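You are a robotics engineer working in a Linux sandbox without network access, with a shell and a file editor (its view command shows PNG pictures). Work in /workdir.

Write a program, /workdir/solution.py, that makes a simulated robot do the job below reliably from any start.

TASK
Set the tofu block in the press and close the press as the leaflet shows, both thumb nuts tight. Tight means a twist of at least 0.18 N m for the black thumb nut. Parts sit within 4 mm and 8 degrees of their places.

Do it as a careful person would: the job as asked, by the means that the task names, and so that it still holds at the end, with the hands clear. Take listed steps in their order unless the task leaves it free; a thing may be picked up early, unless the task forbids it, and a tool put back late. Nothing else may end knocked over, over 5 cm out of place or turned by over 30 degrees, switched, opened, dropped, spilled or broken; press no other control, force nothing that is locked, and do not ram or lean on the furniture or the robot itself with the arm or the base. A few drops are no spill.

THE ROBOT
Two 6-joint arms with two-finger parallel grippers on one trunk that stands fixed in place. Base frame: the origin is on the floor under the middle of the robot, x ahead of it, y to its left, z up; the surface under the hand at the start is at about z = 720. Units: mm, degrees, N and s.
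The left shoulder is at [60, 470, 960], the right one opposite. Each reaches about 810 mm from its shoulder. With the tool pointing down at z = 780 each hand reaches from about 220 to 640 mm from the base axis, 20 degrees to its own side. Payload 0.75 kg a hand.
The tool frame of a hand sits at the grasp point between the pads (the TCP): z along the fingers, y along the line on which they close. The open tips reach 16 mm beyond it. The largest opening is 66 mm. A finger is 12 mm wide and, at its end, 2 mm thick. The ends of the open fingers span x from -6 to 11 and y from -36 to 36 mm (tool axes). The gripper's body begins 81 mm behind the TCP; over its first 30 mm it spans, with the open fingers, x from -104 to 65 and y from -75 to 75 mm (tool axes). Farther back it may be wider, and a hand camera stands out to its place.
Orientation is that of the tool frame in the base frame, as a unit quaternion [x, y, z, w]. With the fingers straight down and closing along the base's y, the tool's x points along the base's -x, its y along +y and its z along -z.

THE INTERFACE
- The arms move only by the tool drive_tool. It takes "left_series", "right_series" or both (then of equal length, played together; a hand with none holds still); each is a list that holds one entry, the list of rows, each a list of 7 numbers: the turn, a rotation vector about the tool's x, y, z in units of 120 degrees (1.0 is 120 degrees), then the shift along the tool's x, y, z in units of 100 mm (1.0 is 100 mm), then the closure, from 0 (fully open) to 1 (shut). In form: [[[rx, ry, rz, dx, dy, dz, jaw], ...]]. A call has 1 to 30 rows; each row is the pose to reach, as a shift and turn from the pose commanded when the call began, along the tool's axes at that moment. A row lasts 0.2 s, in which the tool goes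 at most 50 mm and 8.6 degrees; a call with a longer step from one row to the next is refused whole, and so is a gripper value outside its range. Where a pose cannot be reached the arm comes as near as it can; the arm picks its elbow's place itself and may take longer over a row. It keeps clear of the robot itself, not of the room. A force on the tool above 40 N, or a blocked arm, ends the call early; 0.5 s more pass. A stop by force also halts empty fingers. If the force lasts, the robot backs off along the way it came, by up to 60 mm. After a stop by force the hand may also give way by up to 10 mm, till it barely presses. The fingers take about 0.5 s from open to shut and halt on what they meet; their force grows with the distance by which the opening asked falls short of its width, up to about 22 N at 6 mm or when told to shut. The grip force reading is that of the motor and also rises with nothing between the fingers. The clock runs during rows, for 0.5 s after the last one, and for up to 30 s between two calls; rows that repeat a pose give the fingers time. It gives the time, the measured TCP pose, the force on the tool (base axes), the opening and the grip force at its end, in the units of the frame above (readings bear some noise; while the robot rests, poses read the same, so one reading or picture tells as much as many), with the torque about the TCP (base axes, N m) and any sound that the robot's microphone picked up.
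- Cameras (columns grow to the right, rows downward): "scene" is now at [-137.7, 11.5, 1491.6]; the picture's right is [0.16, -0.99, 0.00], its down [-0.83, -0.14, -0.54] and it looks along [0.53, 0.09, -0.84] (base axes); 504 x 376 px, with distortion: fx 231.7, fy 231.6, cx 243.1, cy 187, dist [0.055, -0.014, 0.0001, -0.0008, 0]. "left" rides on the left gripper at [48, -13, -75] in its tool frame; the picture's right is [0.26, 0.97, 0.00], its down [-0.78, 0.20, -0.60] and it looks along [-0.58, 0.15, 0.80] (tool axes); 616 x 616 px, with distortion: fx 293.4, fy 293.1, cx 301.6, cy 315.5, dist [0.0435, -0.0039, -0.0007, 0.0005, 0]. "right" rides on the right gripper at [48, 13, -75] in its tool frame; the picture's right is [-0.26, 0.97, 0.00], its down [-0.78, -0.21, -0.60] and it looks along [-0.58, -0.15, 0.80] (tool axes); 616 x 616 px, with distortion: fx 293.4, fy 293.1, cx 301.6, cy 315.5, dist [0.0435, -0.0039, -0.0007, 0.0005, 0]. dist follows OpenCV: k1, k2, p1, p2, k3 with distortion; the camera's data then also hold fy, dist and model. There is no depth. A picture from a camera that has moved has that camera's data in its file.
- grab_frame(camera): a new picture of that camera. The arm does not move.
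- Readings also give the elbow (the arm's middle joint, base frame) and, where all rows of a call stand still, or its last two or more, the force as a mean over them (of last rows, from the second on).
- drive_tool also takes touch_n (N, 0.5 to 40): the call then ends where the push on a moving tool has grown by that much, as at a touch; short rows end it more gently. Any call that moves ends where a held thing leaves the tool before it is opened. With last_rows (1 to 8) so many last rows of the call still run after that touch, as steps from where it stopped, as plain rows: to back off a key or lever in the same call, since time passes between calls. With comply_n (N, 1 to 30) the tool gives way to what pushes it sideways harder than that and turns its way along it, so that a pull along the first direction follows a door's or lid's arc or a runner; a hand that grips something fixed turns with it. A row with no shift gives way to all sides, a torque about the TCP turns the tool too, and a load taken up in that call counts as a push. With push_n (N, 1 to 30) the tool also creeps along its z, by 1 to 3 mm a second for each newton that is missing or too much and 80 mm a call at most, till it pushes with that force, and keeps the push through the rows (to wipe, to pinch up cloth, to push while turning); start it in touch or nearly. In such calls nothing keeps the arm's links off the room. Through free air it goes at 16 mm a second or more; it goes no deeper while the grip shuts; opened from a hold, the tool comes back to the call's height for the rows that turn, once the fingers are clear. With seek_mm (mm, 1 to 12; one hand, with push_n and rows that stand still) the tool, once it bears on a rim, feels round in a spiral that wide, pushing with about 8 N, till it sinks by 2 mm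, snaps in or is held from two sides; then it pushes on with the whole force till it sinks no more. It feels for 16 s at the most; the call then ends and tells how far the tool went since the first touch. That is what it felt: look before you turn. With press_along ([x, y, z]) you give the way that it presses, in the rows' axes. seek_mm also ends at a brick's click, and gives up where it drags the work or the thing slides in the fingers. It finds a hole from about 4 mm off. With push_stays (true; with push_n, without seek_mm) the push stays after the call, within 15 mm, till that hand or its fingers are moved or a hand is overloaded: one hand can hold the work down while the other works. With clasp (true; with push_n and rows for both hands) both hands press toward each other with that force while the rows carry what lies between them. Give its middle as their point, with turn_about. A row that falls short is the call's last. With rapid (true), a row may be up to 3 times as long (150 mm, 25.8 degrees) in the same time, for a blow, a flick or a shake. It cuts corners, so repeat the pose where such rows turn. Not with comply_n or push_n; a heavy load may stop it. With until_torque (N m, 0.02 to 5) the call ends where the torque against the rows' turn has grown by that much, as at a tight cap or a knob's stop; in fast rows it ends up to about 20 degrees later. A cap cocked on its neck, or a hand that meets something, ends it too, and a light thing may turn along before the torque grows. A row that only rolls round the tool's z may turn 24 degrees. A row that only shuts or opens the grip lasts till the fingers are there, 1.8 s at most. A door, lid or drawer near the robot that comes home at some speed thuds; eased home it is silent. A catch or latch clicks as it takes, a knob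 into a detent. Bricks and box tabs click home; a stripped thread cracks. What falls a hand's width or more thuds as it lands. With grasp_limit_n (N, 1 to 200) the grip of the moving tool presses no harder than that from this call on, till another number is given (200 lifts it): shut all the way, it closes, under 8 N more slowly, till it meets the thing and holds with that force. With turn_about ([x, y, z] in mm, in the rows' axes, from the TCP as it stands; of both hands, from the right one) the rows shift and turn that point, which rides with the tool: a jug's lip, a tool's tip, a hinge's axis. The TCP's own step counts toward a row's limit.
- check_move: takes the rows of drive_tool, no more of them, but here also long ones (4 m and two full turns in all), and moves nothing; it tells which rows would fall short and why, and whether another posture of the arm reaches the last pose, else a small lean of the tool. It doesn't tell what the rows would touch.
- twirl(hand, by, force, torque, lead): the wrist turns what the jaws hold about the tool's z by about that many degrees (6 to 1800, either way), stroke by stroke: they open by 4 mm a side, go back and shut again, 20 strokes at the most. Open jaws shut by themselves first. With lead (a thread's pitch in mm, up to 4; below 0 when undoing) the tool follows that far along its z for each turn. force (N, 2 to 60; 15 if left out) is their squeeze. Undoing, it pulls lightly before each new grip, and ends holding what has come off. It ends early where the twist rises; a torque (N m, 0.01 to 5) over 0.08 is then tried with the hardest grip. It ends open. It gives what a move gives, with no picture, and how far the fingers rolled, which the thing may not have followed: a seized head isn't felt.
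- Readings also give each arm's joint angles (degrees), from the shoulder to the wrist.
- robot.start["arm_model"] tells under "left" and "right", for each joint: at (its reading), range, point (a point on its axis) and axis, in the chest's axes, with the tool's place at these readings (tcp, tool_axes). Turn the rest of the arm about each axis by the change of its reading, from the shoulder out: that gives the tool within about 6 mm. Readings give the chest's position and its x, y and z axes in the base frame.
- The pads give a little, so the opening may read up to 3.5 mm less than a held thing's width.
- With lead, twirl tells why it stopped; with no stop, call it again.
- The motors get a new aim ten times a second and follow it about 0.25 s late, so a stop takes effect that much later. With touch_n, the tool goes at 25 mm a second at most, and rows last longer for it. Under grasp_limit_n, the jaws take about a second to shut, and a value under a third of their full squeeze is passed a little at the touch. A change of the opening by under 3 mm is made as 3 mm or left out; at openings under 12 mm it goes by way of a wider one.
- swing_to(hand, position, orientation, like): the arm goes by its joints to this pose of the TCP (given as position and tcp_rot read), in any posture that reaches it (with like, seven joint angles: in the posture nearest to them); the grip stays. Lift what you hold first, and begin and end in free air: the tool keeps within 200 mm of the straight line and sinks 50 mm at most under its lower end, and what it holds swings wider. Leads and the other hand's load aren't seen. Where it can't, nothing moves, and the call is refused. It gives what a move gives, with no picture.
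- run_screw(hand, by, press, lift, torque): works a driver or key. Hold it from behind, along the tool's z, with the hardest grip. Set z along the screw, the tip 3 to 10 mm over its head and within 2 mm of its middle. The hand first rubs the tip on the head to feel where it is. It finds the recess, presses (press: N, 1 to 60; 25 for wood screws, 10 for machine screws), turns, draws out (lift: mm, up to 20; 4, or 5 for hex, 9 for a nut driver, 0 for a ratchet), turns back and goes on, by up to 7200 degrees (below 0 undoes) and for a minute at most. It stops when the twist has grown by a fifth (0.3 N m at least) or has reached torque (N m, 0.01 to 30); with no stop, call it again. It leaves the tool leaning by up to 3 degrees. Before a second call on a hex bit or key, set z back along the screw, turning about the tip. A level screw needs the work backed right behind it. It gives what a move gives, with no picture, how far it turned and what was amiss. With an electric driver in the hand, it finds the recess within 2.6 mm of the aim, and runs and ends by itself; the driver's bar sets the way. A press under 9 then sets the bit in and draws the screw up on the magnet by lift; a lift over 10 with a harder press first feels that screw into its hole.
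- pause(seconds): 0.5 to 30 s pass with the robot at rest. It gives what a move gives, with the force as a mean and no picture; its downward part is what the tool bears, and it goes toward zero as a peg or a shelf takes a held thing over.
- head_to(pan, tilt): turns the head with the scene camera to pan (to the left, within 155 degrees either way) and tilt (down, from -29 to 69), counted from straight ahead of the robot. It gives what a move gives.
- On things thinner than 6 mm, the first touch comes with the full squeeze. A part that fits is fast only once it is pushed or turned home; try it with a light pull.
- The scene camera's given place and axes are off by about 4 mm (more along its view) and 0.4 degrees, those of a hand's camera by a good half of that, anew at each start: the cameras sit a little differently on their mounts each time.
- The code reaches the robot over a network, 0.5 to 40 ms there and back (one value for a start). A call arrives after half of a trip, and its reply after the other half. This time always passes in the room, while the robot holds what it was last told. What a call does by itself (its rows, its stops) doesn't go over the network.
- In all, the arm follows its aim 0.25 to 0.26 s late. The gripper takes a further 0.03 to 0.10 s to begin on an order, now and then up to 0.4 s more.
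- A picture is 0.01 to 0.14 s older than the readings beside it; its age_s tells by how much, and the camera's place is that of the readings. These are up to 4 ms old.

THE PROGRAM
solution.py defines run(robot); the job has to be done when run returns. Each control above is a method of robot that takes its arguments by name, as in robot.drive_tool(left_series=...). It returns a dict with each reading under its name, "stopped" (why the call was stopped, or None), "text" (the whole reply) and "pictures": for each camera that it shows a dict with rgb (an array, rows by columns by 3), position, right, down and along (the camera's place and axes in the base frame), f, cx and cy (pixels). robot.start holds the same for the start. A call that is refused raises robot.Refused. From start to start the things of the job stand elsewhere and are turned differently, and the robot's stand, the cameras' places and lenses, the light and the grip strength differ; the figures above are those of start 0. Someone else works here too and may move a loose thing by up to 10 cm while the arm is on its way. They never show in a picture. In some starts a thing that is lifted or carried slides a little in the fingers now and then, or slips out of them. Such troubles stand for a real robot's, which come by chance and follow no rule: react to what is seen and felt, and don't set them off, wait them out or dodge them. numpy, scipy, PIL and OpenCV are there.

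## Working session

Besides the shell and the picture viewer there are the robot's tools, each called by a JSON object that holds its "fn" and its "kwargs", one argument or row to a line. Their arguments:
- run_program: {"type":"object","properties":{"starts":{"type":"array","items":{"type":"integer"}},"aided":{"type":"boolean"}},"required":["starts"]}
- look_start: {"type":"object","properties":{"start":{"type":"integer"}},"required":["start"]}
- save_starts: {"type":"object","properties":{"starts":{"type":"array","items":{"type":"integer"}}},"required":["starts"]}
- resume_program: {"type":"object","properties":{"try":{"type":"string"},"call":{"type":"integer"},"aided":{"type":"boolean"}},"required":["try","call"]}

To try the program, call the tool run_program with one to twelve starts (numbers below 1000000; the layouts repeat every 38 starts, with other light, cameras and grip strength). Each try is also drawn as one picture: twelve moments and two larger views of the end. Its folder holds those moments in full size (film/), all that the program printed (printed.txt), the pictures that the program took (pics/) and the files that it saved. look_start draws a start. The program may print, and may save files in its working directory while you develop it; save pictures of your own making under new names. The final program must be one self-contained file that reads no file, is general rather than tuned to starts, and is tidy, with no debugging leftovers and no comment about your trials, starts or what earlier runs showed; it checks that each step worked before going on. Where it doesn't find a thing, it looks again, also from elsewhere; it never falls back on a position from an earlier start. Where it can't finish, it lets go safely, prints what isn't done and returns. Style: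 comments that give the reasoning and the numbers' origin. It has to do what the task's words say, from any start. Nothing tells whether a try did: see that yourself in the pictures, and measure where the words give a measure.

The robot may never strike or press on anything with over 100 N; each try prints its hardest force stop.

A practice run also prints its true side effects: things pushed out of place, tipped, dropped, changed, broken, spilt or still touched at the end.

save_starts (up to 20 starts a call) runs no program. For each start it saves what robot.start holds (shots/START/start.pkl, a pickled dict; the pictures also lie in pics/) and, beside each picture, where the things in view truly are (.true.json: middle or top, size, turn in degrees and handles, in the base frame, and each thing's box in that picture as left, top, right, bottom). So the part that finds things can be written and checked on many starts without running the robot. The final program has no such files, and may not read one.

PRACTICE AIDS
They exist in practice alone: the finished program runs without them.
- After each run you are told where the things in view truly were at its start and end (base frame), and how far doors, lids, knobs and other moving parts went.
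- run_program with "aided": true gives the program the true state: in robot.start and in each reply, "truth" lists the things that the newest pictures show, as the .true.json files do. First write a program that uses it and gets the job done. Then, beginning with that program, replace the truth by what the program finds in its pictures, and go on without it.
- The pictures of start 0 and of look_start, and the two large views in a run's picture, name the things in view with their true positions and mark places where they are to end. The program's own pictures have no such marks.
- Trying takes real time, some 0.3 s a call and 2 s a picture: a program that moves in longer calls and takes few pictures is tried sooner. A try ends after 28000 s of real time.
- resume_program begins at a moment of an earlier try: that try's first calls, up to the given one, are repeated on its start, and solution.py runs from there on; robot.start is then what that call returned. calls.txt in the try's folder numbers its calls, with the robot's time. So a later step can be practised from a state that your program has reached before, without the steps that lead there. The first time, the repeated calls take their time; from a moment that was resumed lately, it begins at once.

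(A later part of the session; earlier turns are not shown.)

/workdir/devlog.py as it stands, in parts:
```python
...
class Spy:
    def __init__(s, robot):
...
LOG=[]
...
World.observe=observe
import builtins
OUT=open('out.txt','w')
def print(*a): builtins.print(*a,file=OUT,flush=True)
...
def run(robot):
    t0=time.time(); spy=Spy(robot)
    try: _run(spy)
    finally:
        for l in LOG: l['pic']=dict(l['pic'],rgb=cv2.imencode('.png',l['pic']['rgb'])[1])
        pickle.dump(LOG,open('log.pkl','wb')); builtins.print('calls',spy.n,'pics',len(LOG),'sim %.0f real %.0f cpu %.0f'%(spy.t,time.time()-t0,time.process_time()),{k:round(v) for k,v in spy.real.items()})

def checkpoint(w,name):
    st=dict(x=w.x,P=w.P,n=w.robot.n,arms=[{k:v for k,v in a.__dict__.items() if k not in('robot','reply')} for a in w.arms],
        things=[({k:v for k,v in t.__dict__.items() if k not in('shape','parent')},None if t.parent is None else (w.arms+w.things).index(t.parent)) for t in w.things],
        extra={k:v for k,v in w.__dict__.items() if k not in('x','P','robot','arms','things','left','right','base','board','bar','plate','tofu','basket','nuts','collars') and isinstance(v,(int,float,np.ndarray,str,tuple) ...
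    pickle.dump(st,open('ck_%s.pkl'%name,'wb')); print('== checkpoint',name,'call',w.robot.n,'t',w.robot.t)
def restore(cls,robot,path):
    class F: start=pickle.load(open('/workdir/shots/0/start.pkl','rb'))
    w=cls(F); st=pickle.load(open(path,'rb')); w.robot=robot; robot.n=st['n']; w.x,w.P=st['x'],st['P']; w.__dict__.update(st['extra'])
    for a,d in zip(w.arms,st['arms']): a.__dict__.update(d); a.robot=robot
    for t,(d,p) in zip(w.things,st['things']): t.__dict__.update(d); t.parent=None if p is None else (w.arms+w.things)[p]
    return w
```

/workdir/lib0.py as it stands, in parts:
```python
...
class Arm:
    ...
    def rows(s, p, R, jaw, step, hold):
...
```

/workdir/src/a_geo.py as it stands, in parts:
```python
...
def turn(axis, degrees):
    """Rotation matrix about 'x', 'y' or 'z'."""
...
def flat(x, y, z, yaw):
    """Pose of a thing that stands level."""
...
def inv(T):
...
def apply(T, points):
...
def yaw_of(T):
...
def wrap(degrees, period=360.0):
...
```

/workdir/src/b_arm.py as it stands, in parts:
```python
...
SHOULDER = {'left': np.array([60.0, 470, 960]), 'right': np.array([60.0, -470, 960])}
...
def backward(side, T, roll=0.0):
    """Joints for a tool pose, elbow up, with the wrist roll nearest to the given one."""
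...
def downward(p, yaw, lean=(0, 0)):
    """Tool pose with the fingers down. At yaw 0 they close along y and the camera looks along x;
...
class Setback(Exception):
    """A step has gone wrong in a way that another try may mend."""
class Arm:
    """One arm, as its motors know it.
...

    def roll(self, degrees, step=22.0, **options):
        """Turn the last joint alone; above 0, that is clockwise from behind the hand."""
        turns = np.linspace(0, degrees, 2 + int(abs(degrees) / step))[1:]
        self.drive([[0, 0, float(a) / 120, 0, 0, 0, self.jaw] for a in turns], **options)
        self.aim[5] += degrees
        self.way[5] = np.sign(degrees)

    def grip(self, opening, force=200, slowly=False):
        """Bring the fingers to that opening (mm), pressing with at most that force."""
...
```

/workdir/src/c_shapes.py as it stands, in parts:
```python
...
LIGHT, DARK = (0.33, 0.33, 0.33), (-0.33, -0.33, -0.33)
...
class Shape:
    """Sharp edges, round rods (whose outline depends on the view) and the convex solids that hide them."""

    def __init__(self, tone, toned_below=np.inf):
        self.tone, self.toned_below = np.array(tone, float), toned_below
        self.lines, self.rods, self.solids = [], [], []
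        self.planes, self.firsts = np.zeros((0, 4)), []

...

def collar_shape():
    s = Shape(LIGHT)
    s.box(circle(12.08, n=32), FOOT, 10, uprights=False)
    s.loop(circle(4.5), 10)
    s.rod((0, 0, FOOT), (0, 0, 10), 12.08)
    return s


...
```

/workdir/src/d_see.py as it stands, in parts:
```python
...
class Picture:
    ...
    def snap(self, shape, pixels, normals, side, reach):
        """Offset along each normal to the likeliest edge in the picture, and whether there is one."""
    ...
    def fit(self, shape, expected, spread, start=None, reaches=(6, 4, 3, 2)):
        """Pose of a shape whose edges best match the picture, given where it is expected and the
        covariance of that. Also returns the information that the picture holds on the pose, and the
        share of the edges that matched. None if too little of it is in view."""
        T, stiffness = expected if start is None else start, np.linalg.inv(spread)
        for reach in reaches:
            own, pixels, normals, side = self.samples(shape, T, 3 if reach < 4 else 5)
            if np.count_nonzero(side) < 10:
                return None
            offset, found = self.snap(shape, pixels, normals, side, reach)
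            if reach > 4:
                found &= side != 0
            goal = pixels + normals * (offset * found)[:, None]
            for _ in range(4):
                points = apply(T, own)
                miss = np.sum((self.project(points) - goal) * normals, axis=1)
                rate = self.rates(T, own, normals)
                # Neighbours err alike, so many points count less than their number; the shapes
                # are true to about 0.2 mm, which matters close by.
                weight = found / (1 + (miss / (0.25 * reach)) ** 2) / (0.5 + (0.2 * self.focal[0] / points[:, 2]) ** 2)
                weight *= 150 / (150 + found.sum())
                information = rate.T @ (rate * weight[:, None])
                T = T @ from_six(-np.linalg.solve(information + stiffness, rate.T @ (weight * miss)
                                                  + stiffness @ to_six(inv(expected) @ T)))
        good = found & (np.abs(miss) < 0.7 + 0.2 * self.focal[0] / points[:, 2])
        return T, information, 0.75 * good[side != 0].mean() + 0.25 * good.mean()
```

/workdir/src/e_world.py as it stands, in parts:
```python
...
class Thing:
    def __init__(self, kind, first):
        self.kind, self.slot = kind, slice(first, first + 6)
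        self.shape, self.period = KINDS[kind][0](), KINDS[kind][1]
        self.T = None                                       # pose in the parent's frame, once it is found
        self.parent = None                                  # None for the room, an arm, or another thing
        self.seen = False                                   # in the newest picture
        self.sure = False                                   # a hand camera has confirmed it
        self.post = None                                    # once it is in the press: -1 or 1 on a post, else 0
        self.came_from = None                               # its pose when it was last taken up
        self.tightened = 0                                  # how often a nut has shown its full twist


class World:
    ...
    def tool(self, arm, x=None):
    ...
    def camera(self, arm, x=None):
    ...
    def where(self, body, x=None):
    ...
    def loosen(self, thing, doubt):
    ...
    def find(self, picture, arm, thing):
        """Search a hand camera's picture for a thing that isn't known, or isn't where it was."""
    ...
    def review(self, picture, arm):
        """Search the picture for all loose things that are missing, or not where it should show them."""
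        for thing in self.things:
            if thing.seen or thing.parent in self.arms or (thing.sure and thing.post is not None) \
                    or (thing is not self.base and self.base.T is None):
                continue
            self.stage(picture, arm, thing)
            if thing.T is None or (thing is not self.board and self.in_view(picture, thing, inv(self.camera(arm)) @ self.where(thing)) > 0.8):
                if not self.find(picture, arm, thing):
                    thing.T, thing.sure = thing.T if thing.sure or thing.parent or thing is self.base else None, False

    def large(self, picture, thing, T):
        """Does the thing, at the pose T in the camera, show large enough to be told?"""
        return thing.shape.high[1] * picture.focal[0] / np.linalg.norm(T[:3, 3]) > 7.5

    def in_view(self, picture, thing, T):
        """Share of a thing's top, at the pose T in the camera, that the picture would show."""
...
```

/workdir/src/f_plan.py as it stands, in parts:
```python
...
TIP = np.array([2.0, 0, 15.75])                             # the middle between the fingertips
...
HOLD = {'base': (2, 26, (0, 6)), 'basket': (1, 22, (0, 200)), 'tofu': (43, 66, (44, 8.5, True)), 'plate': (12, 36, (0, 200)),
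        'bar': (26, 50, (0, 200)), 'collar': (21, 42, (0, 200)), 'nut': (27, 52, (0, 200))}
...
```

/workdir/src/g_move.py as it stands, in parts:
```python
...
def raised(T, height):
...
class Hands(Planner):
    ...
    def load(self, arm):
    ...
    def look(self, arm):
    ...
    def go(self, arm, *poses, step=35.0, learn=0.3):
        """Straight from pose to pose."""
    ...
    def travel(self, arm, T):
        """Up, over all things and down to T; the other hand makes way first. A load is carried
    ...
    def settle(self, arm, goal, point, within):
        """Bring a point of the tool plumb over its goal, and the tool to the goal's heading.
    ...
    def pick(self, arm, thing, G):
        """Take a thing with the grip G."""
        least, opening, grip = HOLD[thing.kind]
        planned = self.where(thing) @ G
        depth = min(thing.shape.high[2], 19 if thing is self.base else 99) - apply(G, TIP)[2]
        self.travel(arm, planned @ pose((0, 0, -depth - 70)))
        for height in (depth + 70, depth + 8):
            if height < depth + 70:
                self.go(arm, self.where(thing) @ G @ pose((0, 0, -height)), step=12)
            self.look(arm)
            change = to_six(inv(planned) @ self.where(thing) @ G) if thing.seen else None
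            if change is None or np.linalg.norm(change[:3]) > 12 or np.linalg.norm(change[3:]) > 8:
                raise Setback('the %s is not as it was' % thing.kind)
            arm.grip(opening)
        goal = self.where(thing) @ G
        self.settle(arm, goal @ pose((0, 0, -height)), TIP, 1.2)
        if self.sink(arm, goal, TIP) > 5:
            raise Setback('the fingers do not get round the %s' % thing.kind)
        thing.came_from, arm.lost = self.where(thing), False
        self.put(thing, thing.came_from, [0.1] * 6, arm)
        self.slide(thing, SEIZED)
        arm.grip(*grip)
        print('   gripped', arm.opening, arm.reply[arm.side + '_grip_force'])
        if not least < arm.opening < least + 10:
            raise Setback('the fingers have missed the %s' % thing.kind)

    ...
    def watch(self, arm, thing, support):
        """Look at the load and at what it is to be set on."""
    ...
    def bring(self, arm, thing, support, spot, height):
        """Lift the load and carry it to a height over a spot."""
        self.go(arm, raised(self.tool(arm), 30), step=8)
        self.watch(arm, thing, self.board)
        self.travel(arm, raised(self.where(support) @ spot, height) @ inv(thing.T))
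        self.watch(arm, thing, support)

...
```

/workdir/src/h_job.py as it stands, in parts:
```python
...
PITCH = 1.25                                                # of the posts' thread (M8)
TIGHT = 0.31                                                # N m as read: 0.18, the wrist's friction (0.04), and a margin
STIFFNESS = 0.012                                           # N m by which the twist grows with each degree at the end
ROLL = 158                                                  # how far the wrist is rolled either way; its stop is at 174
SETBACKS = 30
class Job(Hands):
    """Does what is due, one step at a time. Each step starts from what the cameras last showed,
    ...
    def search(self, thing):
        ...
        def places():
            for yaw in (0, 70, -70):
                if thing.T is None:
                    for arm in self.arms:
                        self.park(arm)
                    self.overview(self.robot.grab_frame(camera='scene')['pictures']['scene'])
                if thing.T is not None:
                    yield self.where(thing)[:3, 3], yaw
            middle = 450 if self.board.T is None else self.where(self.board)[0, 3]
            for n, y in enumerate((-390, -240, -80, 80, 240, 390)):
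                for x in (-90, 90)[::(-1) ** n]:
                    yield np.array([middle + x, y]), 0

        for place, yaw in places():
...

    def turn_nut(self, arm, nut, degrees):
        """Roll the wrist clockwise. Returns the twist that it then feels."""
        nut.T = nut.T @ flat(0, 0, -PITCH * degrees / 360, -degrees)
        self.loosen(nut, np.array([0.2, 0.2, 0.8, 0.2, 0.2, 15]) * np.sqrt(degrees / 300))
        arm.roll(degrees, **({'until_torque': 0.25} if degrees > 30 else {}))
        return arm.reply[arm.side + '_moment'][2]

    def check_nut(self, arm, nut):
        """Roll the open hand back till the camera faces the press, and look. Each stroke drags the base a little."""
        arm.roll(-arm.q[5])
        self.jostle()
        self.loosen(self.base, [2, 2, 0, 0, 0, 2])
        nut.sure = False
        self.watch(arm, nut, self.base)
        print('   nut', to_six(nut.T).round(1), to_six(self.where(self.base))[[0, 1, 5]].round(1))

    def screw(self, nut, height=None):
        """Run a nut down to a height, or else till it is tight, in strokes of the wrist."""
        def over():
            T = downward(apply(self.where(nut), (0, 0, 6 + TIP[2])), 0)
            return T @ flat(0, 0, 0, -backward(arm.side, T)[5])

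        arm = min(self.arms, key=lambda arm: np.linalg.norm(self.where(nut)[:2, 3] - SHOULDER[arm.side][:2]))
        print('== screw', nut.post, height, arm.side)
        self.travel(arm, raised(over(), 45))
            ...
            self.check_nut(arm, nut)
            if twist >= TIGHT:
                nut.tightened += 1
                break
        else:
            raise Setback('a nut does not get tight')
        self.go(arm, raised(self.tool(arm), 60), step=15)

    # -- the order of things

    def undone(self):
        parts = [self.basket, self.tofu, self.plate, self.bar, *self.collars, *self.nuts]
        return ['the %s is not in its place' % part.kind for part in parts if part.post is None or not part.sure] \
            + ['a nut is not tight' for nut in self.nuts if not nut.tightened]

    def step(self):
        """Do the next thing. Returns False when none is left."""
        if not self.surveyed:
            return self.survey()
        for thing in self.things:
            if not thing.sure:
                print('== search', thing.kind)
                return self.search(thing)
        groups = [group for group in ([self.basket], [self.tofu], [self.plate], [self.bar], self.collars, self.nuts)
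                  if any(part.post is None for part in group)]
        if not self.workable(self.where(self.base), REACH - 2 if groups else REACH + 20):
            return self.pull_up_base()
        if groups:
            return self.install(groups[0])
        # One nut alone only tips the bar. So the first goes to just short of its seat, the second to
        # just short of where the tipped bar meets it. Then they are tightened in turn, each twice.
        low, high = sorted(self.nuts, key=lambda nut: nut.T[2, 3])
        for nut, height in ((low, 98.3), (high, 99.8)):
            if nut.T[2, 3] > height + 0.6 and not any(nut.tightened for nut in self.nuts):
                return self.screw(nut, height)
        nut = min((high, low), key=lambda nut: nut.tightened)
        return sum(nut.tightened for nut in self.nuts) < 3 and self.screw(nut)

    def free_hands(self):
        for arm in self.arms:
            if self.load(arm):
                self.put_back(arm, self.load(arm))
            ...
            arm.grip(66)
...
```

```bash
cd /workdir; grep -v -e settle -e "  pic" runs/025_start15/out.txt | cut -c1-150; head -30 runs/025_start15/trace.txt | cut -c1-60
```

```text
== probe -1.0
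   nut [-75.9  -0.3  97.9   0.5  -0.6 137.5] [441.2 119.7  89.8]
   11.6 tw 0.01 lag 0.36 | after pause 0.03 lag 0.18 [-3.6, 3.1, 12.2] 30.1
   23.4 tw 0.05 lag 0.40 | after pause 0.03 lag 0.40 [-4.4, 5.2, 7.0] 30.1
   35.5 tw 0.06 lag 0.31 | after pause 0.04 lag 0.31 [-2.5, 2.9, 6.9] 30.1
   47.4 tw 0.04 lag 0.43 | after pause 0.06 lag 0.33 [-4.7, 5.2, 4.8] 30.1
   59.6 tw 0.03 lag 0.36 | after pause 0.03 lag 0.18 [-4.3, 4.8, 4.1] 30.1
   71.6 tw 0.05 lag 0.44 | after pause 0.03 lag 0.21 [-2.4, 2.4, 5.8] 30.1
   83.4 tw 0.02 lag 0.61 | after pause 0.03 lag 0.39 [-1.5, 3.4, 6.4] 30.1
   95.5 tw 0.01 lag 0.47 | after pause 0.00 lag 0.30 [-5.0, 6.3, 6.7] 30.1
  107.6 tw 0.02 lag 0.50 | after pause 0.05 lag 0.18 [-1.5, 1.9, 8.6] 30.1
  119.5 tw 0.06 lag 0.52 | after pause 0.03 lag 0.29 [2.1, -0.6, 12.7] 30.1
  131.5 tw 0.01 lag 0.48 | after pause 0.00 lag 0.32 [-1.1, 0.7, 8.4] 30.1
  143.6 tw 0.05 lag 0.42 | after pause 0.06 lag 0.21 [-3.1, 4.6, 4.4] 30.1
  155.5 tw 0.04 lag 0.39 | after pause 0.04 lag 0.29 [-3.7, 3.1, 5.3] 30.1
  167.6 tw 0.02 lag 0.57 | after pause 0.05 lag 0.17 [-0.7, 0.4, 7.4] 30.1
  179.7 tw 0.11 lag 0.55 | after pause 0.06 lag 0.08 [-2.7, 2.3, 6.4] 30.1
  191.3 tw 0.17 lag 0.80 | after pause 0.07 lag 0.43 [1.1, -0.5, 12.5] 30.1
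  203.0 tw 0.20 lag 1.23 | after pause 0.17 lag 0.79 [-0.2, 0.7, 9.2] 30.1
  214.7 tw 0.35 lag 1.49 | after pause 0.24 lag 1.07 [-4.5, 4.4, 5.2] 30.1
   nut [-75.8  -0.2  96.9   0.4   0.3 -76.7] [441.6 119.3  90. ]
== probe 1.0
   nut [ 76.    0.1  98.4   0.2   0.3 -38.6] [441.5 119.2  90. ]
    9.6 tw 0.13 lag 0.77 | after pause 0.09 lag 0.41 [-4.7, 4.3, 8.0] 30.4
   19.7 tw 0.11 lag 0.73 | after pause 0.07 lag 0.26 [-4.4, 3.7, 9.0] 30.4
   29.8 tw 0.11 lag 0.64 | after pause 0.09 lag 0.17 [-4.6, 3.3, 13.6] 30.4
   39.6 tw 0.14 lag 0.74 | after pause 0.09 lag 0.35 [-4.9, 3.5, 9.5] 30.4
   49.4 tw 0.18 lag 0.94 | after pause 0.08 lag 0.59 [-3.0, 2.4, 9.3] 30.4
   59.4 tw 0.17 lag 0.96 | after pause 0.12 lag 0.56 [-1.9, 2.3, 9.3] 30.4
   69.4 tw 0.26 lag 1.47 | after pause 0.12 lag 0.58 [-3.6, 1.9, 7.9] 30.4
   79.5 tw 0.24 lag 1.18 | after pause 0.17 lag 0.54 [-4.1, 3.9, 6.3] 30.4
   89.4 tw 0.27 lag 1.30 | after pause 0.14 lag 0.55 [-4.0, 1.7, 7.0] 30.4
   99.1 tw 0.26 lag 1.46 | after pause 0.19 lag 0.84 [-2.7, 0.7, 6.4] 30.4
  108.8 tw 0.34 lag 1.84 | after pause 0.21 lag 1.19 [-2.3, 0.6, 5.9] 30.4
  118.7 tw 0.36 lag 1.85 | after pause 0.25 lag 1.26 [-4.1, 2.3, 5.5] 30.4
  128.8 tw 0.37 lag 1.79 | after pause 0.27 lag 1.18 [-2.9, 3.1, 5.3] 30.4
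  138.5 tw 0.40 lag 2.09 | after pause 0.37 lag 1.49 [-3.7, 0.7, 5.5] 30.4
  148.5 tw 0.50 lag 2.16 | after pause 0.34 lag 1.50 [-3.9, 1.8, 6.0] 30.4
  158.2 tw 0.47 lag 2.35 | after pause 0.39 lag 1.75 [-0.7, 0.1, 9.8] 30.4
  167.8 tw 0.52 lag 2.76 | after pause 0.45 lag 2.17 [-3.5, 1.3, 7.0] 30.4
  177.8 tw 0.56 lag 2.79 | after pause 0.44 lag 2.19 [-3.0, 0.8, 5.9] 30.4
  187.9 tw 0.60 lag 2.66 | after pause 0.47 lag 2.07 [-3.2, 0.9, 7.7] 30.4
  197.6 tw 0.63 lag 2.93 | after pause 0.52 lag 2.35 [-3.3, 0.7, 7.7] 30.4
   nut [ 76.1   0.1  97.7   0.3  -0.3 125.9] [441.8 118.8  89.6]
== probe -1.0
   nut [-76.   -0.1  97.1   0.4   0.2 -76.6] [441.9 118.8  89.6]
    5.6 tw 0.49 lag 2.74 | after pause 0.46 lag 2.22 [-4.8, 3.4, 5.1] 31.0
   13.8 tw 0.46 lag 2.25 | after pause 0.44 lag 1.98 [-2.1, 0.0, 10.8] 32.0
   23.1 tw 0.20 lag 1.82 | after pause 0.18 lag 0.70 [-5.9, 2.9, 5.6] 31.7
   31.7 tw 0.03 lag 0.47 | after pause 0.03 lag 0.11 [-7.1, -0.5, 3.6] 13.4
   [508] drive_tool STOPPED: stopped in row 1 (left hand): the held thing left the tool; the commanded pose is now the measured one
380 508.0 real 1.8 left rows 6 [443.7, 43.9, 909.4] F [-5.3,
382 509.7 real 1.0 left rows 2 [440.6, 45.9, 894.5] F [5.6, 
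383 510.7 real 1.1 left rows 2 [440.6, 46.0, 894.6] F [5.8, 
384 511.6 real 1.0 left rows 1 [440.6, 46.3, 896.0] F [0.9, 
386 514.1 real 2.5 left rows 7 [442.1, 46.1, 850.7] F [-2.1,
387 515.0 real 1.6 left rows 2 [441.1, 44.6, 848.9] F [0.2, 
388 516.0 real 0.9 left rows 2 [441.0, 44.6, 848.7] F [-0.4,
389 516.9 real 1.0 left rows 2 [440.4, 46.3, 848.2] F [-5.4,
390 519.2 real 2.3 left rows 8 [440.8, 45.6, 846.0] F [-0.8,
391 520.3 real 3.0 left rows 2 [440.9, 46.3, 846.6] F [-2.1,
392 521.5 real 4.6 left rows 3 [441.0, 46.2, 846.6] F [-6.6,
393 522.2 real 2.9 left rows 1 [441.2, 46.2, 846.5] F [-3.6,
395 524.1 real 2.7 left rows 1 [441.1, 46.2, 846.5] F [-4.4,
397 526.1 real 3.4 left rows 1 [441.2, 46.2, 846.4] F [-2.5,
399 527.9 real 2.8 left rows 1 [441.3, 46.2, 846.4] F [-4.7,
401 529.6 real 2.9 left rows 1 [441.3, 46.1, 846.3] F [-4.3,
403 531.4 real 2.9 left rows 1 [441.4, 46.1, 846.3] F [-2.4,
405 533.2 real 3.1 left rows 1 [441.4, 46.0, 846.2] F [-1.5,
407 535.1 real 3.5 left rows 1 [441.5, 45.9, 845.7] F [-5.0,
409 536.9 real 3.2 left rows 1 [441.6, 45.8, 845.7] F [-1.5,
411 538.7 real 3.1 left rows 1 [441.7, 45.7, 845.5] F [2.1, 
413 540.5 real 2.7 left rows 1 [441.7, 45.7, 845.5] F [-1.1,
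415 542.2 real 3.7 left rows 1 [441.6, 45.6, 845.5] F [-3.1,
417 544.0 real 3.8 left rows 1 [441.6, 45.5, 845.4] F [-3.7,
419 545.8 real 2.7 left rows 1 [441.6, 45.5, 845.4] F [-0.7,
421 547.6 real 2.5 left rows 1 [441.4, 45.5, 845.3] F [-2.7,
423 549.4 real 2.4 left rows 1 [441.4, 45.4, 845.2] F [1.1, 
425 551.3 real 2.8 left rows 1 [441.3, 45.4, 845.2] F [-0.2,
427 553.2 real 2.8 left rows 1 [441.2, 45.3, 845.2] F [-4.5,
429 555.4 real 1.8 left rows 2 [441.7, 45.2, 842.7] F [0.2, 
```

```bash
cd /workdir && python3 - <<'EOF'
def sub(f,a,b):
    s=open(f).read(); assert s.count(a)==1,(f,a,s.count(a)); open(f,'w').write(s.replace(a,b))
M='src/g_move.py'; J='src/h_job.py'; W='src/e_world.py'; A='src/b_arm.py'; D='src/d_see.py'; C='src/c_shapes.py'
sub(M,"""        self.go(arm, raised(self.tool(arm), 30), step=8)
        self.watch(arm, thing, self.board)
""","""        self.go(arm, raised(self.tool(arm), 30), step=8)
        self.look(arm)
""")
sub(M,"""            raise Setback('the fingers do not get round the %s' % thing.kind)
""","""            raise Setback('the fingers do not get round the %s' % thing.kind)
        self.settle(arm, goal, TIP, 1.6)
""")
sub(A,"""    def roll(self, degrees, step=22.0, **options):
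        \"\"\"Turn the last joint alone; above 0, that is clockwise from behind the hand.\"\"\"
        turns = np.linspace(0, degrees, 2 + int(abs(degrees) / step))[1:]
""","""    def roll(self, degrees, step=22.0, rest=0, **options):
        \"\"\"Turn the last joint alone, and rest for some rows. Above 0 is clockwise from behind the hand.\"\"\"
        turns = np.r_[np.linspace(0, degrees, 2 + int(abs(degrees) / step))[1:], [degrees] * rest]
""")
sub(W,"""            if thing.T is None or (thing is not self.board and self.in_view(picture, thing, inv(self.camera(arm)) @ self.where(thing)) > 0.8):
                if not self.find(picture, arm, thing):
                    thing.T, thing.sure = thing.T if thing.sure or thing.parent or thing is self.base else None, False

    def large(self, picture, thing, T):
        \"\"\"Does the thing, at the pose T in the camera, show large enough to be told?\"\"\"
        return thing.shape.high[1] * picture.focal[0] / np.linalg.norm(T[:3, 3]) > 7.5
""","""            if thing.T is None:
                self.find(picture, arm, thing)
            elif thing is not self.board:
                T = inv(self.camera(arm)) @ self.where(thing)
                if self.in_view(picture, thing, T) > 0.8 and not self.find(picture, arm, thing) and np.linalg.norm(T[:3, 3]) < 320:
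                    thing.T, thing.sure = thing.T if thing.sure or thing.parent or thing is self.base else None, False

    def large(self, picture, thing, T):
        \"\"\"Does the thing, at the pose T in the camera, show large enough to be told?\"\"\"
        return thing.shape.high[1] * picture.focal[0] / np.linalg.norm(T[:3, 3]) > 7.5
""")
sub(W,"""        self.tightened = 0                                  # how often a nut has shown its full twist
""","""        self.twist = 0.0                                    # what a nut has withstood (N m)
""")
sub(D,"""            offset, found = self.snap(shape, pixels, normals, side, reach)
""","""            offset, found = self.snap(shape, pixels, normals, side * (own[:, 2] > shape.shaded_below), reach)
""")
sub(C,"""    def __init__(self, tone, toned_below=np.inf):
        self.tone, self.toned_below = np.array(tone, float), toned_below
""","""    def __init__(self, tone, toned_below=np.inf, shaded_below=-np.inf):
        self.tone, self.toned_below, self.shaded_below = np.array(tone, float), toned_below, shaded_below
""")
sub(C,"""def collar_shape():
    s = Shape(LIGHT)
""","""def collar_shape():
    s = Shape(LIGHT, shaded_below=9)                        # its wall may be darker than the table
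""")
s=open(J).read()
a=s.index("    def turn_nut("); b=s.index("    def check_nut(")
s=s[:a]+'''    def turn_nut(self, arm, nut, degrees, **options):
        """Roll the wrist clockwise. Returns the twist that it then feels."""
        nut.T = nut.T @ flat(0, 0, -PITCH * degrees / 360, -degrees)
        self.loosen(nut, np.array([0.2, 0.2, 0.8, 0.2, 0.2, 15]) * np.sqrt(degrees / 300))
        arm.roll(degrees, **options)
        return arm.reply[arm.side + '_moment'][2]

    def tighten(self, arm, nut, wanted):
        """The rest of a stroke, in steps that shrink as the twist grows. The twist counts as it is
        after a rest, since it fades while the nut creeps on. At about 0.5 N m the pads ride over the lobes."""
        twist, degrees, opening = 0, 4, arm.opening
        while arm.q[5] + degrees < ROLL and arm.opening < opening + 0.9:
            slowly = degrees < 25
            twist = self.turn_nut(arm, nut, degrees, **({'step': 6, 'rest': 4} if slowly else {}))
            print('   twist', round(degrees), twist, round(arm.aim[5] - arm.q[5], 2), arm.reply[arm.side + '_force'], arm.opening)
            if twist >= wanted and slowly:
                break
            degrees = 30 if twist < 0.08 else np.clip((wanted + 0.04 - twist) / STIFFNESS, 4, 20)
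        nut.twist = twist if slowly else 0

'''+s[b:]
a=s.index("    def screw("); b=s.index("    # -- the order of things")
s=s[:a]+'''    def screw(self, nut, height=0, twist=np.inf):
        """Run a nut down to a height, or else till it holds a twist, in strokes of the wrist."""
        def over():
            T = downward(apply(self.where(nut), (0, 0, 6 + TIP[2])), 0)
            return T @ flat(0, 0, 0, -backward(arm.side, T)[5])

        arm = min(self.arms, key=lambda arm: np.linalg.norm(self.where(nut)[:2, 3] - SHOULDER[arm.side][:2]))
        print('== screw', nut.post, height, twist, arm.side)
        self.travel(arm, raised(over(), 45))
        arm.grip(HOLD['nut'][1])
        self.check_nut(arm, nut)
        for _ in range(12):
            if nut.T[2, 3] < height + 0.3 or nut.twist >= twist:
                return self.go(arm, raised(self.tool(arm), 60), step=15)
            if abs(self.tool(arm)[2, 3] - over()[2, 3]) > 2.5:
                self.go(arm, over(), step=8, learn=0)
            self.settle(arm, over(), TIP * [0, 1, 1], 0.8)
            # Roll back to where the pads meet two dales. Pressing down keeps the base from turning along.
            first = 30 - ROLL if nut.twist < 0.1 else -30
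            arm.roll(wrap(yaw_of(inv(self.tool(arm)) @ self.where(nut)) + arm.q[5] - first, 60) + first - arm.q[5])
            arm.grip(0)
            self.go(arm, raised(self.tool(arm), -4), step=4, learn=0)
            if height:
                self.turn_nut(arm, nut, min(ROLL - arm.q[5], (nut.T[2, 3] - height) / PITCH * 360), until_torque=0.25)
            else:
                self.tighten(arm, nut, twist)
            arm.grip(HOLD['nut'][1])
            self.check_nut(arm, nut)
        raise Setback('a nut does not get tight')

'''+s[b:]
a=s.index("        # One nut alone only tips"); b=s.index("    def free_hands(")
s=s[:a]+'''        # One nut alone only tips the bar, and each loads the other. So both are run down to
        # a millimetre or so over their seats, one is made snug, then both are tightened in turn.
        low, high = sorted(self.nuts, key=lambda nut: nut.T[2, 3])
        loose, snug = sorted((high, low), key=lambda nut: nut.twist)
        if snug.twist < SNUG:
            for nut in (low, high):
                if nut.T[2, 3] > 99.2 and not snug.twist:
                    return self.screw(nut, height=98.5)
            return self.screw(min(self.nuts, key=self.handy), twist=SNUG)
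        return loose.twist < TIGHT and self.screw(loose, twist=TIGHT)

    def handy(self, nut):
        return min(np.linalg.norm(self.tool(arm)[:3, 3] - self.where(nut)[:3, 3]) for arm in self.arms)

'''+s[b:]
s=s.replace("""TIGHT = 0.31                                                # N m as read: 0.18, the wrist's friction (0.04), and a margin
STIFFNESS = 0.012                                           # N m by which the twist grows with each degree at the end
""","""SNUG, TIGHT = 0.13, 0.27                                    # N m as read; tight is 0.18, the wrist's friction (0.04) and a margin
STIFFNESS = 0.01                                            # N m by which the twist grows at most with each degree
""").replace("if not nut.tightened]","if nut.twist < TIGHT]")
open(J,'w').write(s)
s=open('devlog.py').read()
s=s.replace("import builtins\n","""TR=[]
_follow=Arm.follow
def follow(self,path,learn=0.3,**o):
    q0=self.q.copy(); tr=self.trail.copy(); _follow(self,path,learn,**o)
    TR.append(dict(n=self.robot.n,side=self.side,q0=q0,path=np.array(path),q=self.q.copy(),aim=self.aim.copy(),way=self.way.copy(),trail=tr,F=self.reply[self.side+'_force'],opening=self.opening,grip=self.reply[self.side+'_grip_force']))
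Arm.follow=follow
import builtins
""").replace("pickle.dump(LOG,open('log.pkl','wb'));","pickle.dump(LOG,open('log.pkl','wb')); pickle.dump(TR,open('tr.pkl','wb'));")
s+='''
_step=Job.step
def step(self):
    checkpoint(self,str(self.robot.n),quiet=True); return _step(self)
Job.step=step
'''
s=s.replace("def checkpoint(w,name):","def checkpoint(w,name,quiet=False):").replace("pickle.dump(st,open('ck_%s.pkl'%name,'wb')); print('== checkpoint',name,'call',w.robot.n,'t',w.robot.t)","CK[w.robot.n]=pickle.dumps(st); pickle.dump(CK,open('ck.pkl','wb')); print('-- call',w.robot.n,'t',w.robot.t)")
s=s.replace("LOG=[]\n","LOG=[]; CK={}\n").replace("def restore(cls,robot,path):","def restore(cls,robot,path,n=None):").replace("st=pickle.load(open(path,'rb'));","st=pickle.load(open(path,'rb')); st=pickle.loads(st[n]) if n is not None else st;")
open('devlog.py','w').write(s)
EOF
./mk.sh devlog.py
```

```text
(no output)
```

{"fn": "run_program", "kwargs": {
  "starts": [3,11,26,13],
  "aided": true
}}

```text
start 3: the program ran to its end; ended at 1526 s after 1054 calls; force stops 0; side effects: none; picture: runs/026_start3/film.png
truly, at the start (base frame, mm): press basket middle [602.0, 281.0, 752.0], turned -18.0 degrees; tofu block middle [440.0, 300.0, 747.0], turned 81.0 degrees; pressing plate middle [451.0, 8.0, 743.0], turned -159.0 degrees; cross bar middle [537.0, -205.0, 745.0], turned -90.0 degrees; white collar middle [358.0, 44.0, 734.0], turned 98.0 degrees; white collar middle [575.0, -385.0, 725.0], turned 38.0 degrees; black thumb nut middle [448.0, -146.0, 740.0], turned 29.0 degrees; black thumb nut middle [372.0, -266.0, 740.0], turned 5.0 degrees; toothpick cup middle [367.0, -670.0, 755.0], turned 90.0 degrees; black sign middle [368.0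, -565.0, 762.0], turned -90.0 degrees; sign foot middle [367.0, -565.0, 731.0], turned -90.0 degrees; green napkin middle [571.0, -605.0, 738.0], its own corners [[643.0, -727.0, 721.0], [616.0, -637.0, 721.0], [510.0, -557.0, 722.0], [641.0, -621.0, 721.0]], 21% lying open; grey prep board middle [507.0, 20.0, 729.0], turned -90.0 degrees; tofu press base middle [587.0, 20.0, 782.0], turned -90.0 degrees
truly, at the end (base frame, mm): press basket middle [431.0, 17.0, 760.0], turned -107.0 degrees; tofu block middle [430.0, 16.0, 759.0], turned 73.0 degrees; pressing plate middle [431.0, 17.0, 791.0], turned -107.0 degrees; cross bar middle [429.0, 18.0, 811.0], turned -107.0 degrees; black thumb nut middle [452.0, 90.0, 838.0], turned 157.0 degrees; black thumb nut middle [408.0, -56.0, 839.0], turned -161.0 degrees; black sign middle [368.0, -565.0, 762.0], turned -90.0 degrees; sign foot middle [367.0, -565.0, 731.0], turned -90.0 degrees; red pusher middle [442.0, 590.0, 763.0], turned -90.0 degrees; toothpick cup middle [367.0, -670.0, 755.0], turned 90.0 degrees; black wiper cage middle [462.0, 700.0, 750.0], turned -90.0 degrees; green napkin middle [571.0, -605.0, 738.0], its own corners [[643.0, -727.0, 721.0], [616.0, -637.0, 721.0], [510.0, -557.0, 722.0], [641.0, -621.0, 721.0]], 21% lying open
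calls 1054 pics 320 sim 1526 real 2674 cpu 177 {'swing_to': 4, 'head_to': 1, 'grab_frame': 472, 'drive_tool': 2022}

start 11: the program ran to its end; ended at 1773 s after 1146 calls; force stops 0; side effects: none; picture: runs/026_start11/film.png
truly, at the start (base frame, mm): press basket middle [487.0, 230.0, 752.0], turned -90.0 degrees; tofu block middle [576.0, 238.0, 747.0], turned -101.0 degrees; pressing plate middle [364.0, 194.0, 743.0], turned 108.0 degrees; cross bar middle [487.0, -205.0, 745.0], turned -90.0 degrees; white collar middle [287.0, -105.0, 731.0], turned -74.0 degrees; white collar middle [406.0, -195.0, 734.0], turned 57.0 degrees; black thumb nut middle [437.0, -27.0, 740.0], turned 71.0 degrees; black thumb nut middle [390.0, 43.0, 740.0], turned 103.0 degrees; grey prep board middle [457.0, 20.0, 729.0], turned -90.0 degrees; tofu press base middle [537.0, 20.0, 782.0], turned -90.0 degrees; red pusher middle [392.0, 590.0, 763.0], turned -90.0 degrees
truly, at the end (base frame, mm): press basket middle [487.0, 230.0, 752.0], turned -90.0 degrees; tofu block middle [576.0, 238.0, 747.0], turned -101.0 degrees; pressing plate middle [364.0, 194.0, 743.0], turned 108.0 degrees; cross bar middle [487.0, -205.0, 745.0], turned -90.0 degrees; white collar middle [287.0, -105.0, 731.0], turned -74.0 degrees; white collar middle [406.0, -195.0, 734.0], turned 57.0 degrees; black thumb nut middle [437.0, -27.0, 740.0], turned 71.0 degrees; black thumb nut middle [390.0, 43.0, 740.0], turned 103.0 degrees; black sign middle [318.0, -565.0, 762.0], turned -90.0 degrees; red pusher middle [392.0, 590.0, 763.0], turned -90.0 degrees; sign foot middle [317.0, -565.0, 731.0], turned -90.0 degrees; toothpick cup middle [317.0, -670.0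, 755.0], turned 90.0 degrees; black wiper cage middle [412.0, 700.0, 750.0], turned -90.0 degrees; green napkin middle [521.0, -605.0, 738.0], its own corners [[593.0, -727.0, 721.0], [566.0, -637.0, 721.0], [460.0, -557.0, 722.0], [591.0, -621.0, 721.0]], 21% lying open; cone strainer middle [547.0, 690.0, 756.0], turned -90.0 degrees
calls 1146 pics 475 sim 1773 real 2611 cpu 150 {'swing_to': 4, 'head_to': 1, 'grab_frame': 700, 'drive_tool': 1759}

start 26: the program ran to its end; ended at 843 s after 623 calls; force stops 0; side effects: none; picture: runs/026_start26/film.png
truly, at the start (base frame, mm): press basket middle [561.0, 310.0, 752.0], turned -83.0 degrees; tofu block middle [386.0, 302.0, 747.0], turned 14.0 degrees; pressing plate middle [384.0, 98.0, 743.0], turned -55.0 degrees; cross bar middle [537.0, -205.0, 745.0], turned -90.0 degrees; white collar middle [484.0, 113.0, 734.0], turned -64.0 degrees; white collar middle [362.0, -122.0, 734.0], turned 98.0 degrees; black thumb nut middle [382.0, -40.0, 740.0], turned 115.0 degrees; black thumb nut middle [481.0, -200.0, 740.0], turned 79.0 degrees; grey prep board middle [507.0, 20.0, 729.0], turned -90.0 degrees; tofu press base middle [587.0, 20.0, 782.0], turned -90.0 degrees; red pusher middle [442.0, 590.0, 763.0], turned -90.0 degrees
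truly, at the end (base frame, mm): press basket middle [393.0, 75.0, 760.0], turned -78.0 degrees; tofu block middle [394.0, 75.0, 759.0], turned -78.0 degrees; pressing plate middle [394.0, 74.0, 791.0], turned -78.0 degrees; cross bar middle [394.0, 76.0, 811.0], turned -79.0 degrees; white collar middle [380.0, 150.0, 823.0], turned 75.0 degrees; black thumb nut middle [379.0, 150.0, 839.0], turned 42.0 degrees; black thumb nut middle [408.0, 1.0, 838.0], turned 106.0 degrees; black sign middle [368.0, -565.0, 762.0], turned -90.0 degrees; sign foot middle [367.0, -565.0, 731.0], turned -90.0 degrees; red pusher middle [442.0, 590.0, 763.0], turned -90.0 degrees; toothpick cup middle [367.0, -670.0, 755.0], turned 90.0 degrees; black wiper cage middle [462.0, 700.0, 750.0], turned -90.0 degrees; green napkin middle [571.0, -605.0, 738.0], its own corners [[644.0, -727.0, 721.0], [616.0, -637.0, 721.0], [510.0, -557.0, 722.0], [641.0, -621.0, 721.0]], 21% lying open
calls 623 pics 136 sim 842 real 1555 cpu 81 {'swing_to': 4, 'head_to': 1, 'grab_frame': 215, 'drive_tool': 1255}

start 13: the program ran to its end; ended at 789 s after 657 calls; force stops 0; side effects: none; picture: runs/026_start13/film.png
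truly, at the start (base frame, mm): press basket middle [476.0, 349.0, 752.0], turned -61.0 degrees; tofu block middle [300.0, 356.0, 747.0], turned -132.0 degrees; pressing plate middle [279.0, 170.0, 743.0], turned 81.0 degrees; cross bar middle [387.0, -105.0, 745.0], turned -90.0 degrees; white collar middle [335.0, -120.0, 734.0], turned 60.0 degrees; white collar middle [273.0, -180.0, 734.0], turned 148.0 degrees; black thumb nut middle [335.0, -59.0, 740.0], turned 128.0 degrees; black thumb nut middle [474.0, -96.0, 740.0], turned 26.0 degrees; tofu press base middle [437.0, 120.0, 782.0], turned -90.0 degrees; grey prep board middle [357.0, 120.0, 729.0], turned -90.0 degrees; tofu press leaflet middle [693.0, 127.0, 853.0], turned -83.0 degrees; red pusher middle [292.0, 690.0, 763.0], turned -90.0 degrees
truly, at the end (base frame, mm): press basket middle [437.0, 120.0, 760.0], turned -90.0 degrees; tofu block middle [437.0, 121.0, 759.0], turned 90.0 degrees; pressing plate middle [438.0, 121.0, 791.0], turned 90.0 degrees; cross bar middle [436.0, 120.0, 811.0], turned -90.0 degrees; white collar middle [436.0, 195.0, 822.0], turned -37.0 degrees; white collar middle [437.0, 43.0, 822.0], turned 114.0 degrees; black thumb nut middle [541.0, 198.0, 731.0], turned -45.0 degrees; black thumb nut middle [437.0, 43.0, 845.0], turned 29.0 degrees; black sign middle [218.0, -465.0, 762.0], turned -90.0 degrees; sign foot middle [217.0, -465.0, 731.0], turned -90.0 degrees; green napkin middle [421.0, -505.0, 738.0], its own corners [[493.0, -627.0, 721.0], [466.0, -537.0, 721.0], [360.0, -457.0, 722.0], [491.0, -521.0, 721.0]], 21% lying open; toothpick cup middle [217.0, -570.0, 755.0], turned 90.0 degrees; red pusher middle [292.0, 690.0, 763.0], turned -90.0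 degrees; grey prep board middle [357.0, 120.0, 729.0], turned -90.0 degrees; tofu press base middle [436.0, 119.0, 782.0], turned -90.0 degrees; black wiper cage middle [312.0, 800.0, 750.0], turned -90.0 degrees
calls 657 pics 182 sim 789 real 1343 cpu 88 {'swing_to': 4, 'head_to': 1, 'grab_frame': 264, 'drive_tool': 985}
```

```bash
cd /workdir; cat > sm.sh <<'EOF'
#!/bin/bash
# sm.sh RUN : step summary
for f in runs/$1*/out.txt; do echo "#### $f"; awk '/^-- call/{c=$3;t=$5;next} /^==|STOPPED|sound/{printf "%s@%s ",c,t; print} !/^ |^==|^--/{print}' $f | sed 's/  */ /g; s/the commanded pose is now the measured one//' | cut -c1-150 | awk '{k=$0; sub(/^[0-9]*@[0-9.]* /,"",k); if(k==p){n++}else{if(n)print "   (x" n " more)"; n=0; print}; p=k}' ; done
EOF
chmod +x sm.sh; ./sm.sh 026_start3; ./sm.sh 026_start13; ./sm.sh 026_start26; ./sm.sh 026_start11 | head -20
```

```text
#### runs/026_start3/out.txt
28@43.2 == search collar
30@46.3 == aside plate left 13 [515. 201. 729.]
55@88.8 == aside collar left 0 [360. 178. 729.]
76@113.9 == base left 52 [441. 30. 729.]
91@138.6 == install basket left 12 [ -32. 32. 43. -180. 0. 9.]
114@167.9 == seated basket [-0.9 -0.1 -0.4 0.2 0.3 0.1]
114@167.9 == install tofu left 27 [ -2. 0. 31. 180. -0. 0.]
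141@201.8 == seated tofu [-1.2 1.2 -2.2 2.5 1.7 -0.5]
141@201.8 == install plate left 7 [ -2. 0. 26. 180. -0. 0.]
174@243.9 == install plate left 12 [ 4. 0. 25. -0. -174. -0.]
174@243.9 == SETBACK the plate is not where it was
202@280.4 == install plate left 11 [ -2. 0. 26. 180. -0. 0.]
232@314.7 == seated plate [ 0.4 0.2 0.1 0.5 -0.2 0.1]
232@314.7 == install bar right 18 [ -7. 0. 12. 178. -0. 28.]
260@351.1 == seated bar [ 0.9 -0. 0.3 0.6 -0.1 0.4]
260@351.1 == install collar right 22 [ 2. 0. 19. 0. 180. 0.]
287@384.5 == seated collar [ 0.1 0.4 0. -0.1 0.6 -104.8]
287@384.5 == install collar left 19 [ 2. 1. 19. 23. -178. -0.]
312@417.7 == seated collar [ 0. -0.3 0.6 0. 0.2 149.7]
312@417.7 == install nut right 2 [ 0. 0. 22. 0. 180. 0.]
340@454.7 == seated nut [ 0. 0.2 6.8 -0. -0. 156.4]
340@454.7 == aside nut right 23 [449. 51. 817.]
366@487.4 == search nut
370@497.4 == install nut left 1 [ 0. 0. 22. 156. 90. 0.]
391@524.3 == seated nut [ -0.2 -0.1 7. 0.1 0. -171.9]
391@524.3 == screw -1 98.5 inf right
458@623.1 == screw 1 98.5 inf left
515@705.1 == screw 1 0 0.13 left
583@780.1 == screw -1 0 0.27 right
583@780.1 == SETBACK the nut is not where it was
614@818.8 == search nut
614@818.8 == SETBACK the nut is nowhere to be seen
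648@872.9 == search nut
648@872.9 == SETBACK the nut is nowhere to be seen
683@929.9 == search nut
683@929.9 == SETBACK the nut is nowhere to be seen
718@986.4 == search nut
718@986.4 == SETBACK the nut is nowhere to be seen
753@1042.5 == search nut
753@1042.5 == SETBACK the nut is nowhere to be seen
788@1099.2 == search nut
788@1099.2 == SETBACK the nut is nowhere to be seen
823@1155.7 == search nut
823@1155.7 == SETBACK the nut is nowhere to be seen
858@1211.8 == search nut
858@1211.8 == SETBACK the nut is nowhere to be seen
893@1268.4 == search nut
893@1268.4 == SETBACK the nut is nowhere to be seen
928@1324.4 == search nut
928@1324.4 == SETBACK the nut is nowhere to be seen
963@1380.7 == search nut
963@1380.7 == SETBACK the nut is nowhere to be seen
998@1437.1 == search nut
998@1437.1 == SETBACK the nut is nowhere to be seen
1033@1493.6 == search nut
1038@1502.7 == screw -1 0 0.27 right
The press is closed and both nuts are tight.
#### runs/026_start13/out.txt
27@41.0 == install basket left 2 [-34. 32. 43. 180. -0. 0.]
27@41.0 == SETBACK the basket is not as it was
37@55.5 == install basket left 2 [-34. 32. 43. 180. -0. 0.]
37@55.5 == SETBACK the basket is not as it was
42@61.3 == search basket
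49@71.5 == install basket left 2 [-34. -32. 43. 180. -0. 0.]
78@105.9 == seated basket [-0. -0.8 -0.7 0.2 0.1 -0.1]
78@105.9 == install tofu left 22 [ 2. 0. 31. 0. 180. 0.]
106@144.0 == seated tofu [ -1.9 -0.9 -2.5 0.9 -0.1 -179.8]
106@144.0 == install plate left 2 [ -2. 0. 26. 180. -0. 0.]
126@168.8 == install plate left 4 [ -2. 0. 26. 180. -0. 0.]
126@168.8 == SETBACK the plate is not where it was
150@195.4 == install plate left 2 [ -2. 0. 26. 180. -0. 0.]
182@226.1 == seated plate [-2.3 -1. 1.2 -0. 1.5 -0.5]
182@226.1 == install bar left 48 [ -2. 0. 11. -0. -150. -0.]
209@262.9 == search bar
212@272.1 == seated bar [-1.1 0.6 -0.3 0.2 -0.1 -0.4]
212@272.1 == install collar right 32 [ 3. -6. 18. -82. -142. -13.]
240@306.0 == seated collar [ 0.5 0.4 -0.3 -0.1 0.6 -120.1]
240@306.0 == install collar left 52 [ 0. 8. 17. 114. -114. 24.]
272@348.4 == seated collar [ -0.9 -0.2 0.2 1.1 1. -179.9]
272@348.4 == aside nut right 3 [309. -28. 729.]
295@383.7 == install nut left 0 [ 0. 0. 22. 0. 180. 0.]
295@383.7 == SETBACK the fingers do not get round the nut
308@404.3 == install nut left 0 [ 0. 0. 22. 0. 180. 0.]
308@404.3 [345] sound ['heard: thud']
348@446.9 == aside nut right 0 [ 476. -137. 729.]
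371@473.4 == aside nut right 0 [ 476. -173. 729.]
392@494.5 == aside nut right 0 [ 476. -137. 729.]
415@518.0 == aside nut right 0 [ 476. -173. 729.]
437@539.4 == aside nut right 0 [ 452. -196. 729.]
458@561.5 == aside nut right 0 [ 476. -173. 729.]
479@587.8 == aside nut right 0 [477. -89. 729.]
504@612.7 == aside nut right 0 [ 476. -197. 729.]
524@635.0 == aside nut right 0 [477. -89. 729.]
546@659.3 == aside nut right 0 [321. -15. 729.]
567@682.2 == install nut left 1 [ 0. 0. 22. 156. -90. 0.]
600@728.7 == seated nut [ 0.2 -0. 7.2 0.1 0.1 -60.9]
600@728.7 == SETBACK no hand gets at the nut
   (x26 more)
the nut is not in its place; a nut is not tight; a nut is not tight
#### runs/026_start26/out.txt
27@42.7 == aside plate left 4 [484. 294. 729.]
48@69.9 == aside collar left 6 [509. 208. 729.]
69@96.4 == base left 59 [412. 97. 729.]
69@96.4 == SETBACK the base is not as it was
78@110.4 == base left 59 [412. 97. 729.]
78@110.4 [90] drive_tool STOPPED: stopped in row 20 (left hand): the held thing left the tool; 
78@110.4 == SETBACK the left arm was stopped: stopped in row 20 (left hand): the held thing left the tool; 
97@137.1 == base left 36 [405. 105. 729.]
97@137.1 [109] drive_tool STOPPED: stopped in row 7 (left hand): the held thing left the tool; 
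97@137.1 == SETBACK the left arm was stopped: stopped in row 7 (left hand): the held thing left the tool; 
116@163.5 == base left 36 [405. 105. 729.]
131@185.9 == install basket left 2 [-34. 32. 43. 180. -0. 0.]
155@215.4 == seated basket [-0.2 -0.5 -0.5 0.2 0.2 0.4]
155@215.4 == install tofu left 22 [ 2. 0. 31. 0. 180. 0.]
155@215.4 [166] drive_tool STOPPED: stopped in row 4 (left hand): the held thing left the tool; 
155@215.4 == SETBACK the left arm was stopped: stopped in row 4 (left hand): the held thing left the tool; 
173@240.3 == install tofu left 22 [ 2. 0. 31. 0. 180. 0.]
206@280.9 == seated tofu [ -0.3 -0.2 -0.8 -0.8 -0.1 180. ]
206@280.9 == install plate left 3 [ -2. 0. 26. 180. -0. 0.]
226@305.9 == seated plate [ 0.5 -0.3 2.7 0.4 -0.1 0.4]
226@305.9 == install bar right 32 [-22. 0. 11. 174. -0. 47.]
253@342.6 == seated bar [ 1.2 -0.1 0.6 -0.1 0.3 0.1]
253@342.6 == install collar right 24 [ 4. 0. 19. -0. -174. -0.]
282@376.9 == seated collar [ 0.6 0.2 0.2 -1.1 -0.5 -179.6]
282@376.9 == install collar left 19 [ -2. -1. 19. 174. 47. 0.]
307@411.9 == seated collar [-0.6 0.6 0.2 -0.4 -0.1 30. ]
307@411.9 == aside nut right 23 [411. 68. 817.]
331@442.3 == search nut
335@451.6 == install nut left 0 [ 0. 0. 22. 156. 90. 0.]
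362@484.1 == seated nut [ -0.1 0.3 7.1 -0.1 0.1 -166.3]
362@484.1 == aside nut right 26 [411. 68. 817.]
395@528.8 == install nut left 4 [ 0. 0. 22. 156. -90. 0.]
425@569.9 == seated nut [ 0.1 0.2 7.3 -0.1 -0.3 -60. ]
425@569.9 == screw 1 98.5 inf left
485@657.0 == screw -1 98.5 inf left
550@749.9 == screw -1 0 0.13 left
595@801.3 == screw 1 0 0.27 left
The press is closed and both nuts are tight.
#### runs/026_start11/out.txt
27@48.6 == search collar
27@48.6 == SETBACK the collar is nowhere to be seen
64@105.8 == search collar
64@105.8 == SETBACK the collar is nowhere to be seen
100@161.0 == search collar
100@161.0 == SETBACK the collar is nowhere to be seen
136@217.0 == search collar
136@217.0 == SETBACK the collar is nowhere to be seen
172@273.1 == search collar
172@273.1 == SETBACK the collar is nowhere to be seen
208@330.0 == search collar
208@330.0 == SETBACK the collar is nowhere to be seen
244@385.1 == search collar
244@385.1 == SETBACK the collar is nowhere to be seen
280@441.1 == search collar
280@441.1 == SETBACK the collar is nowhere to be seen
316@496.9 == search collar
316@496.9 == SETBACK the collar is nowhere to be seen
352@552.4 == search collar
```

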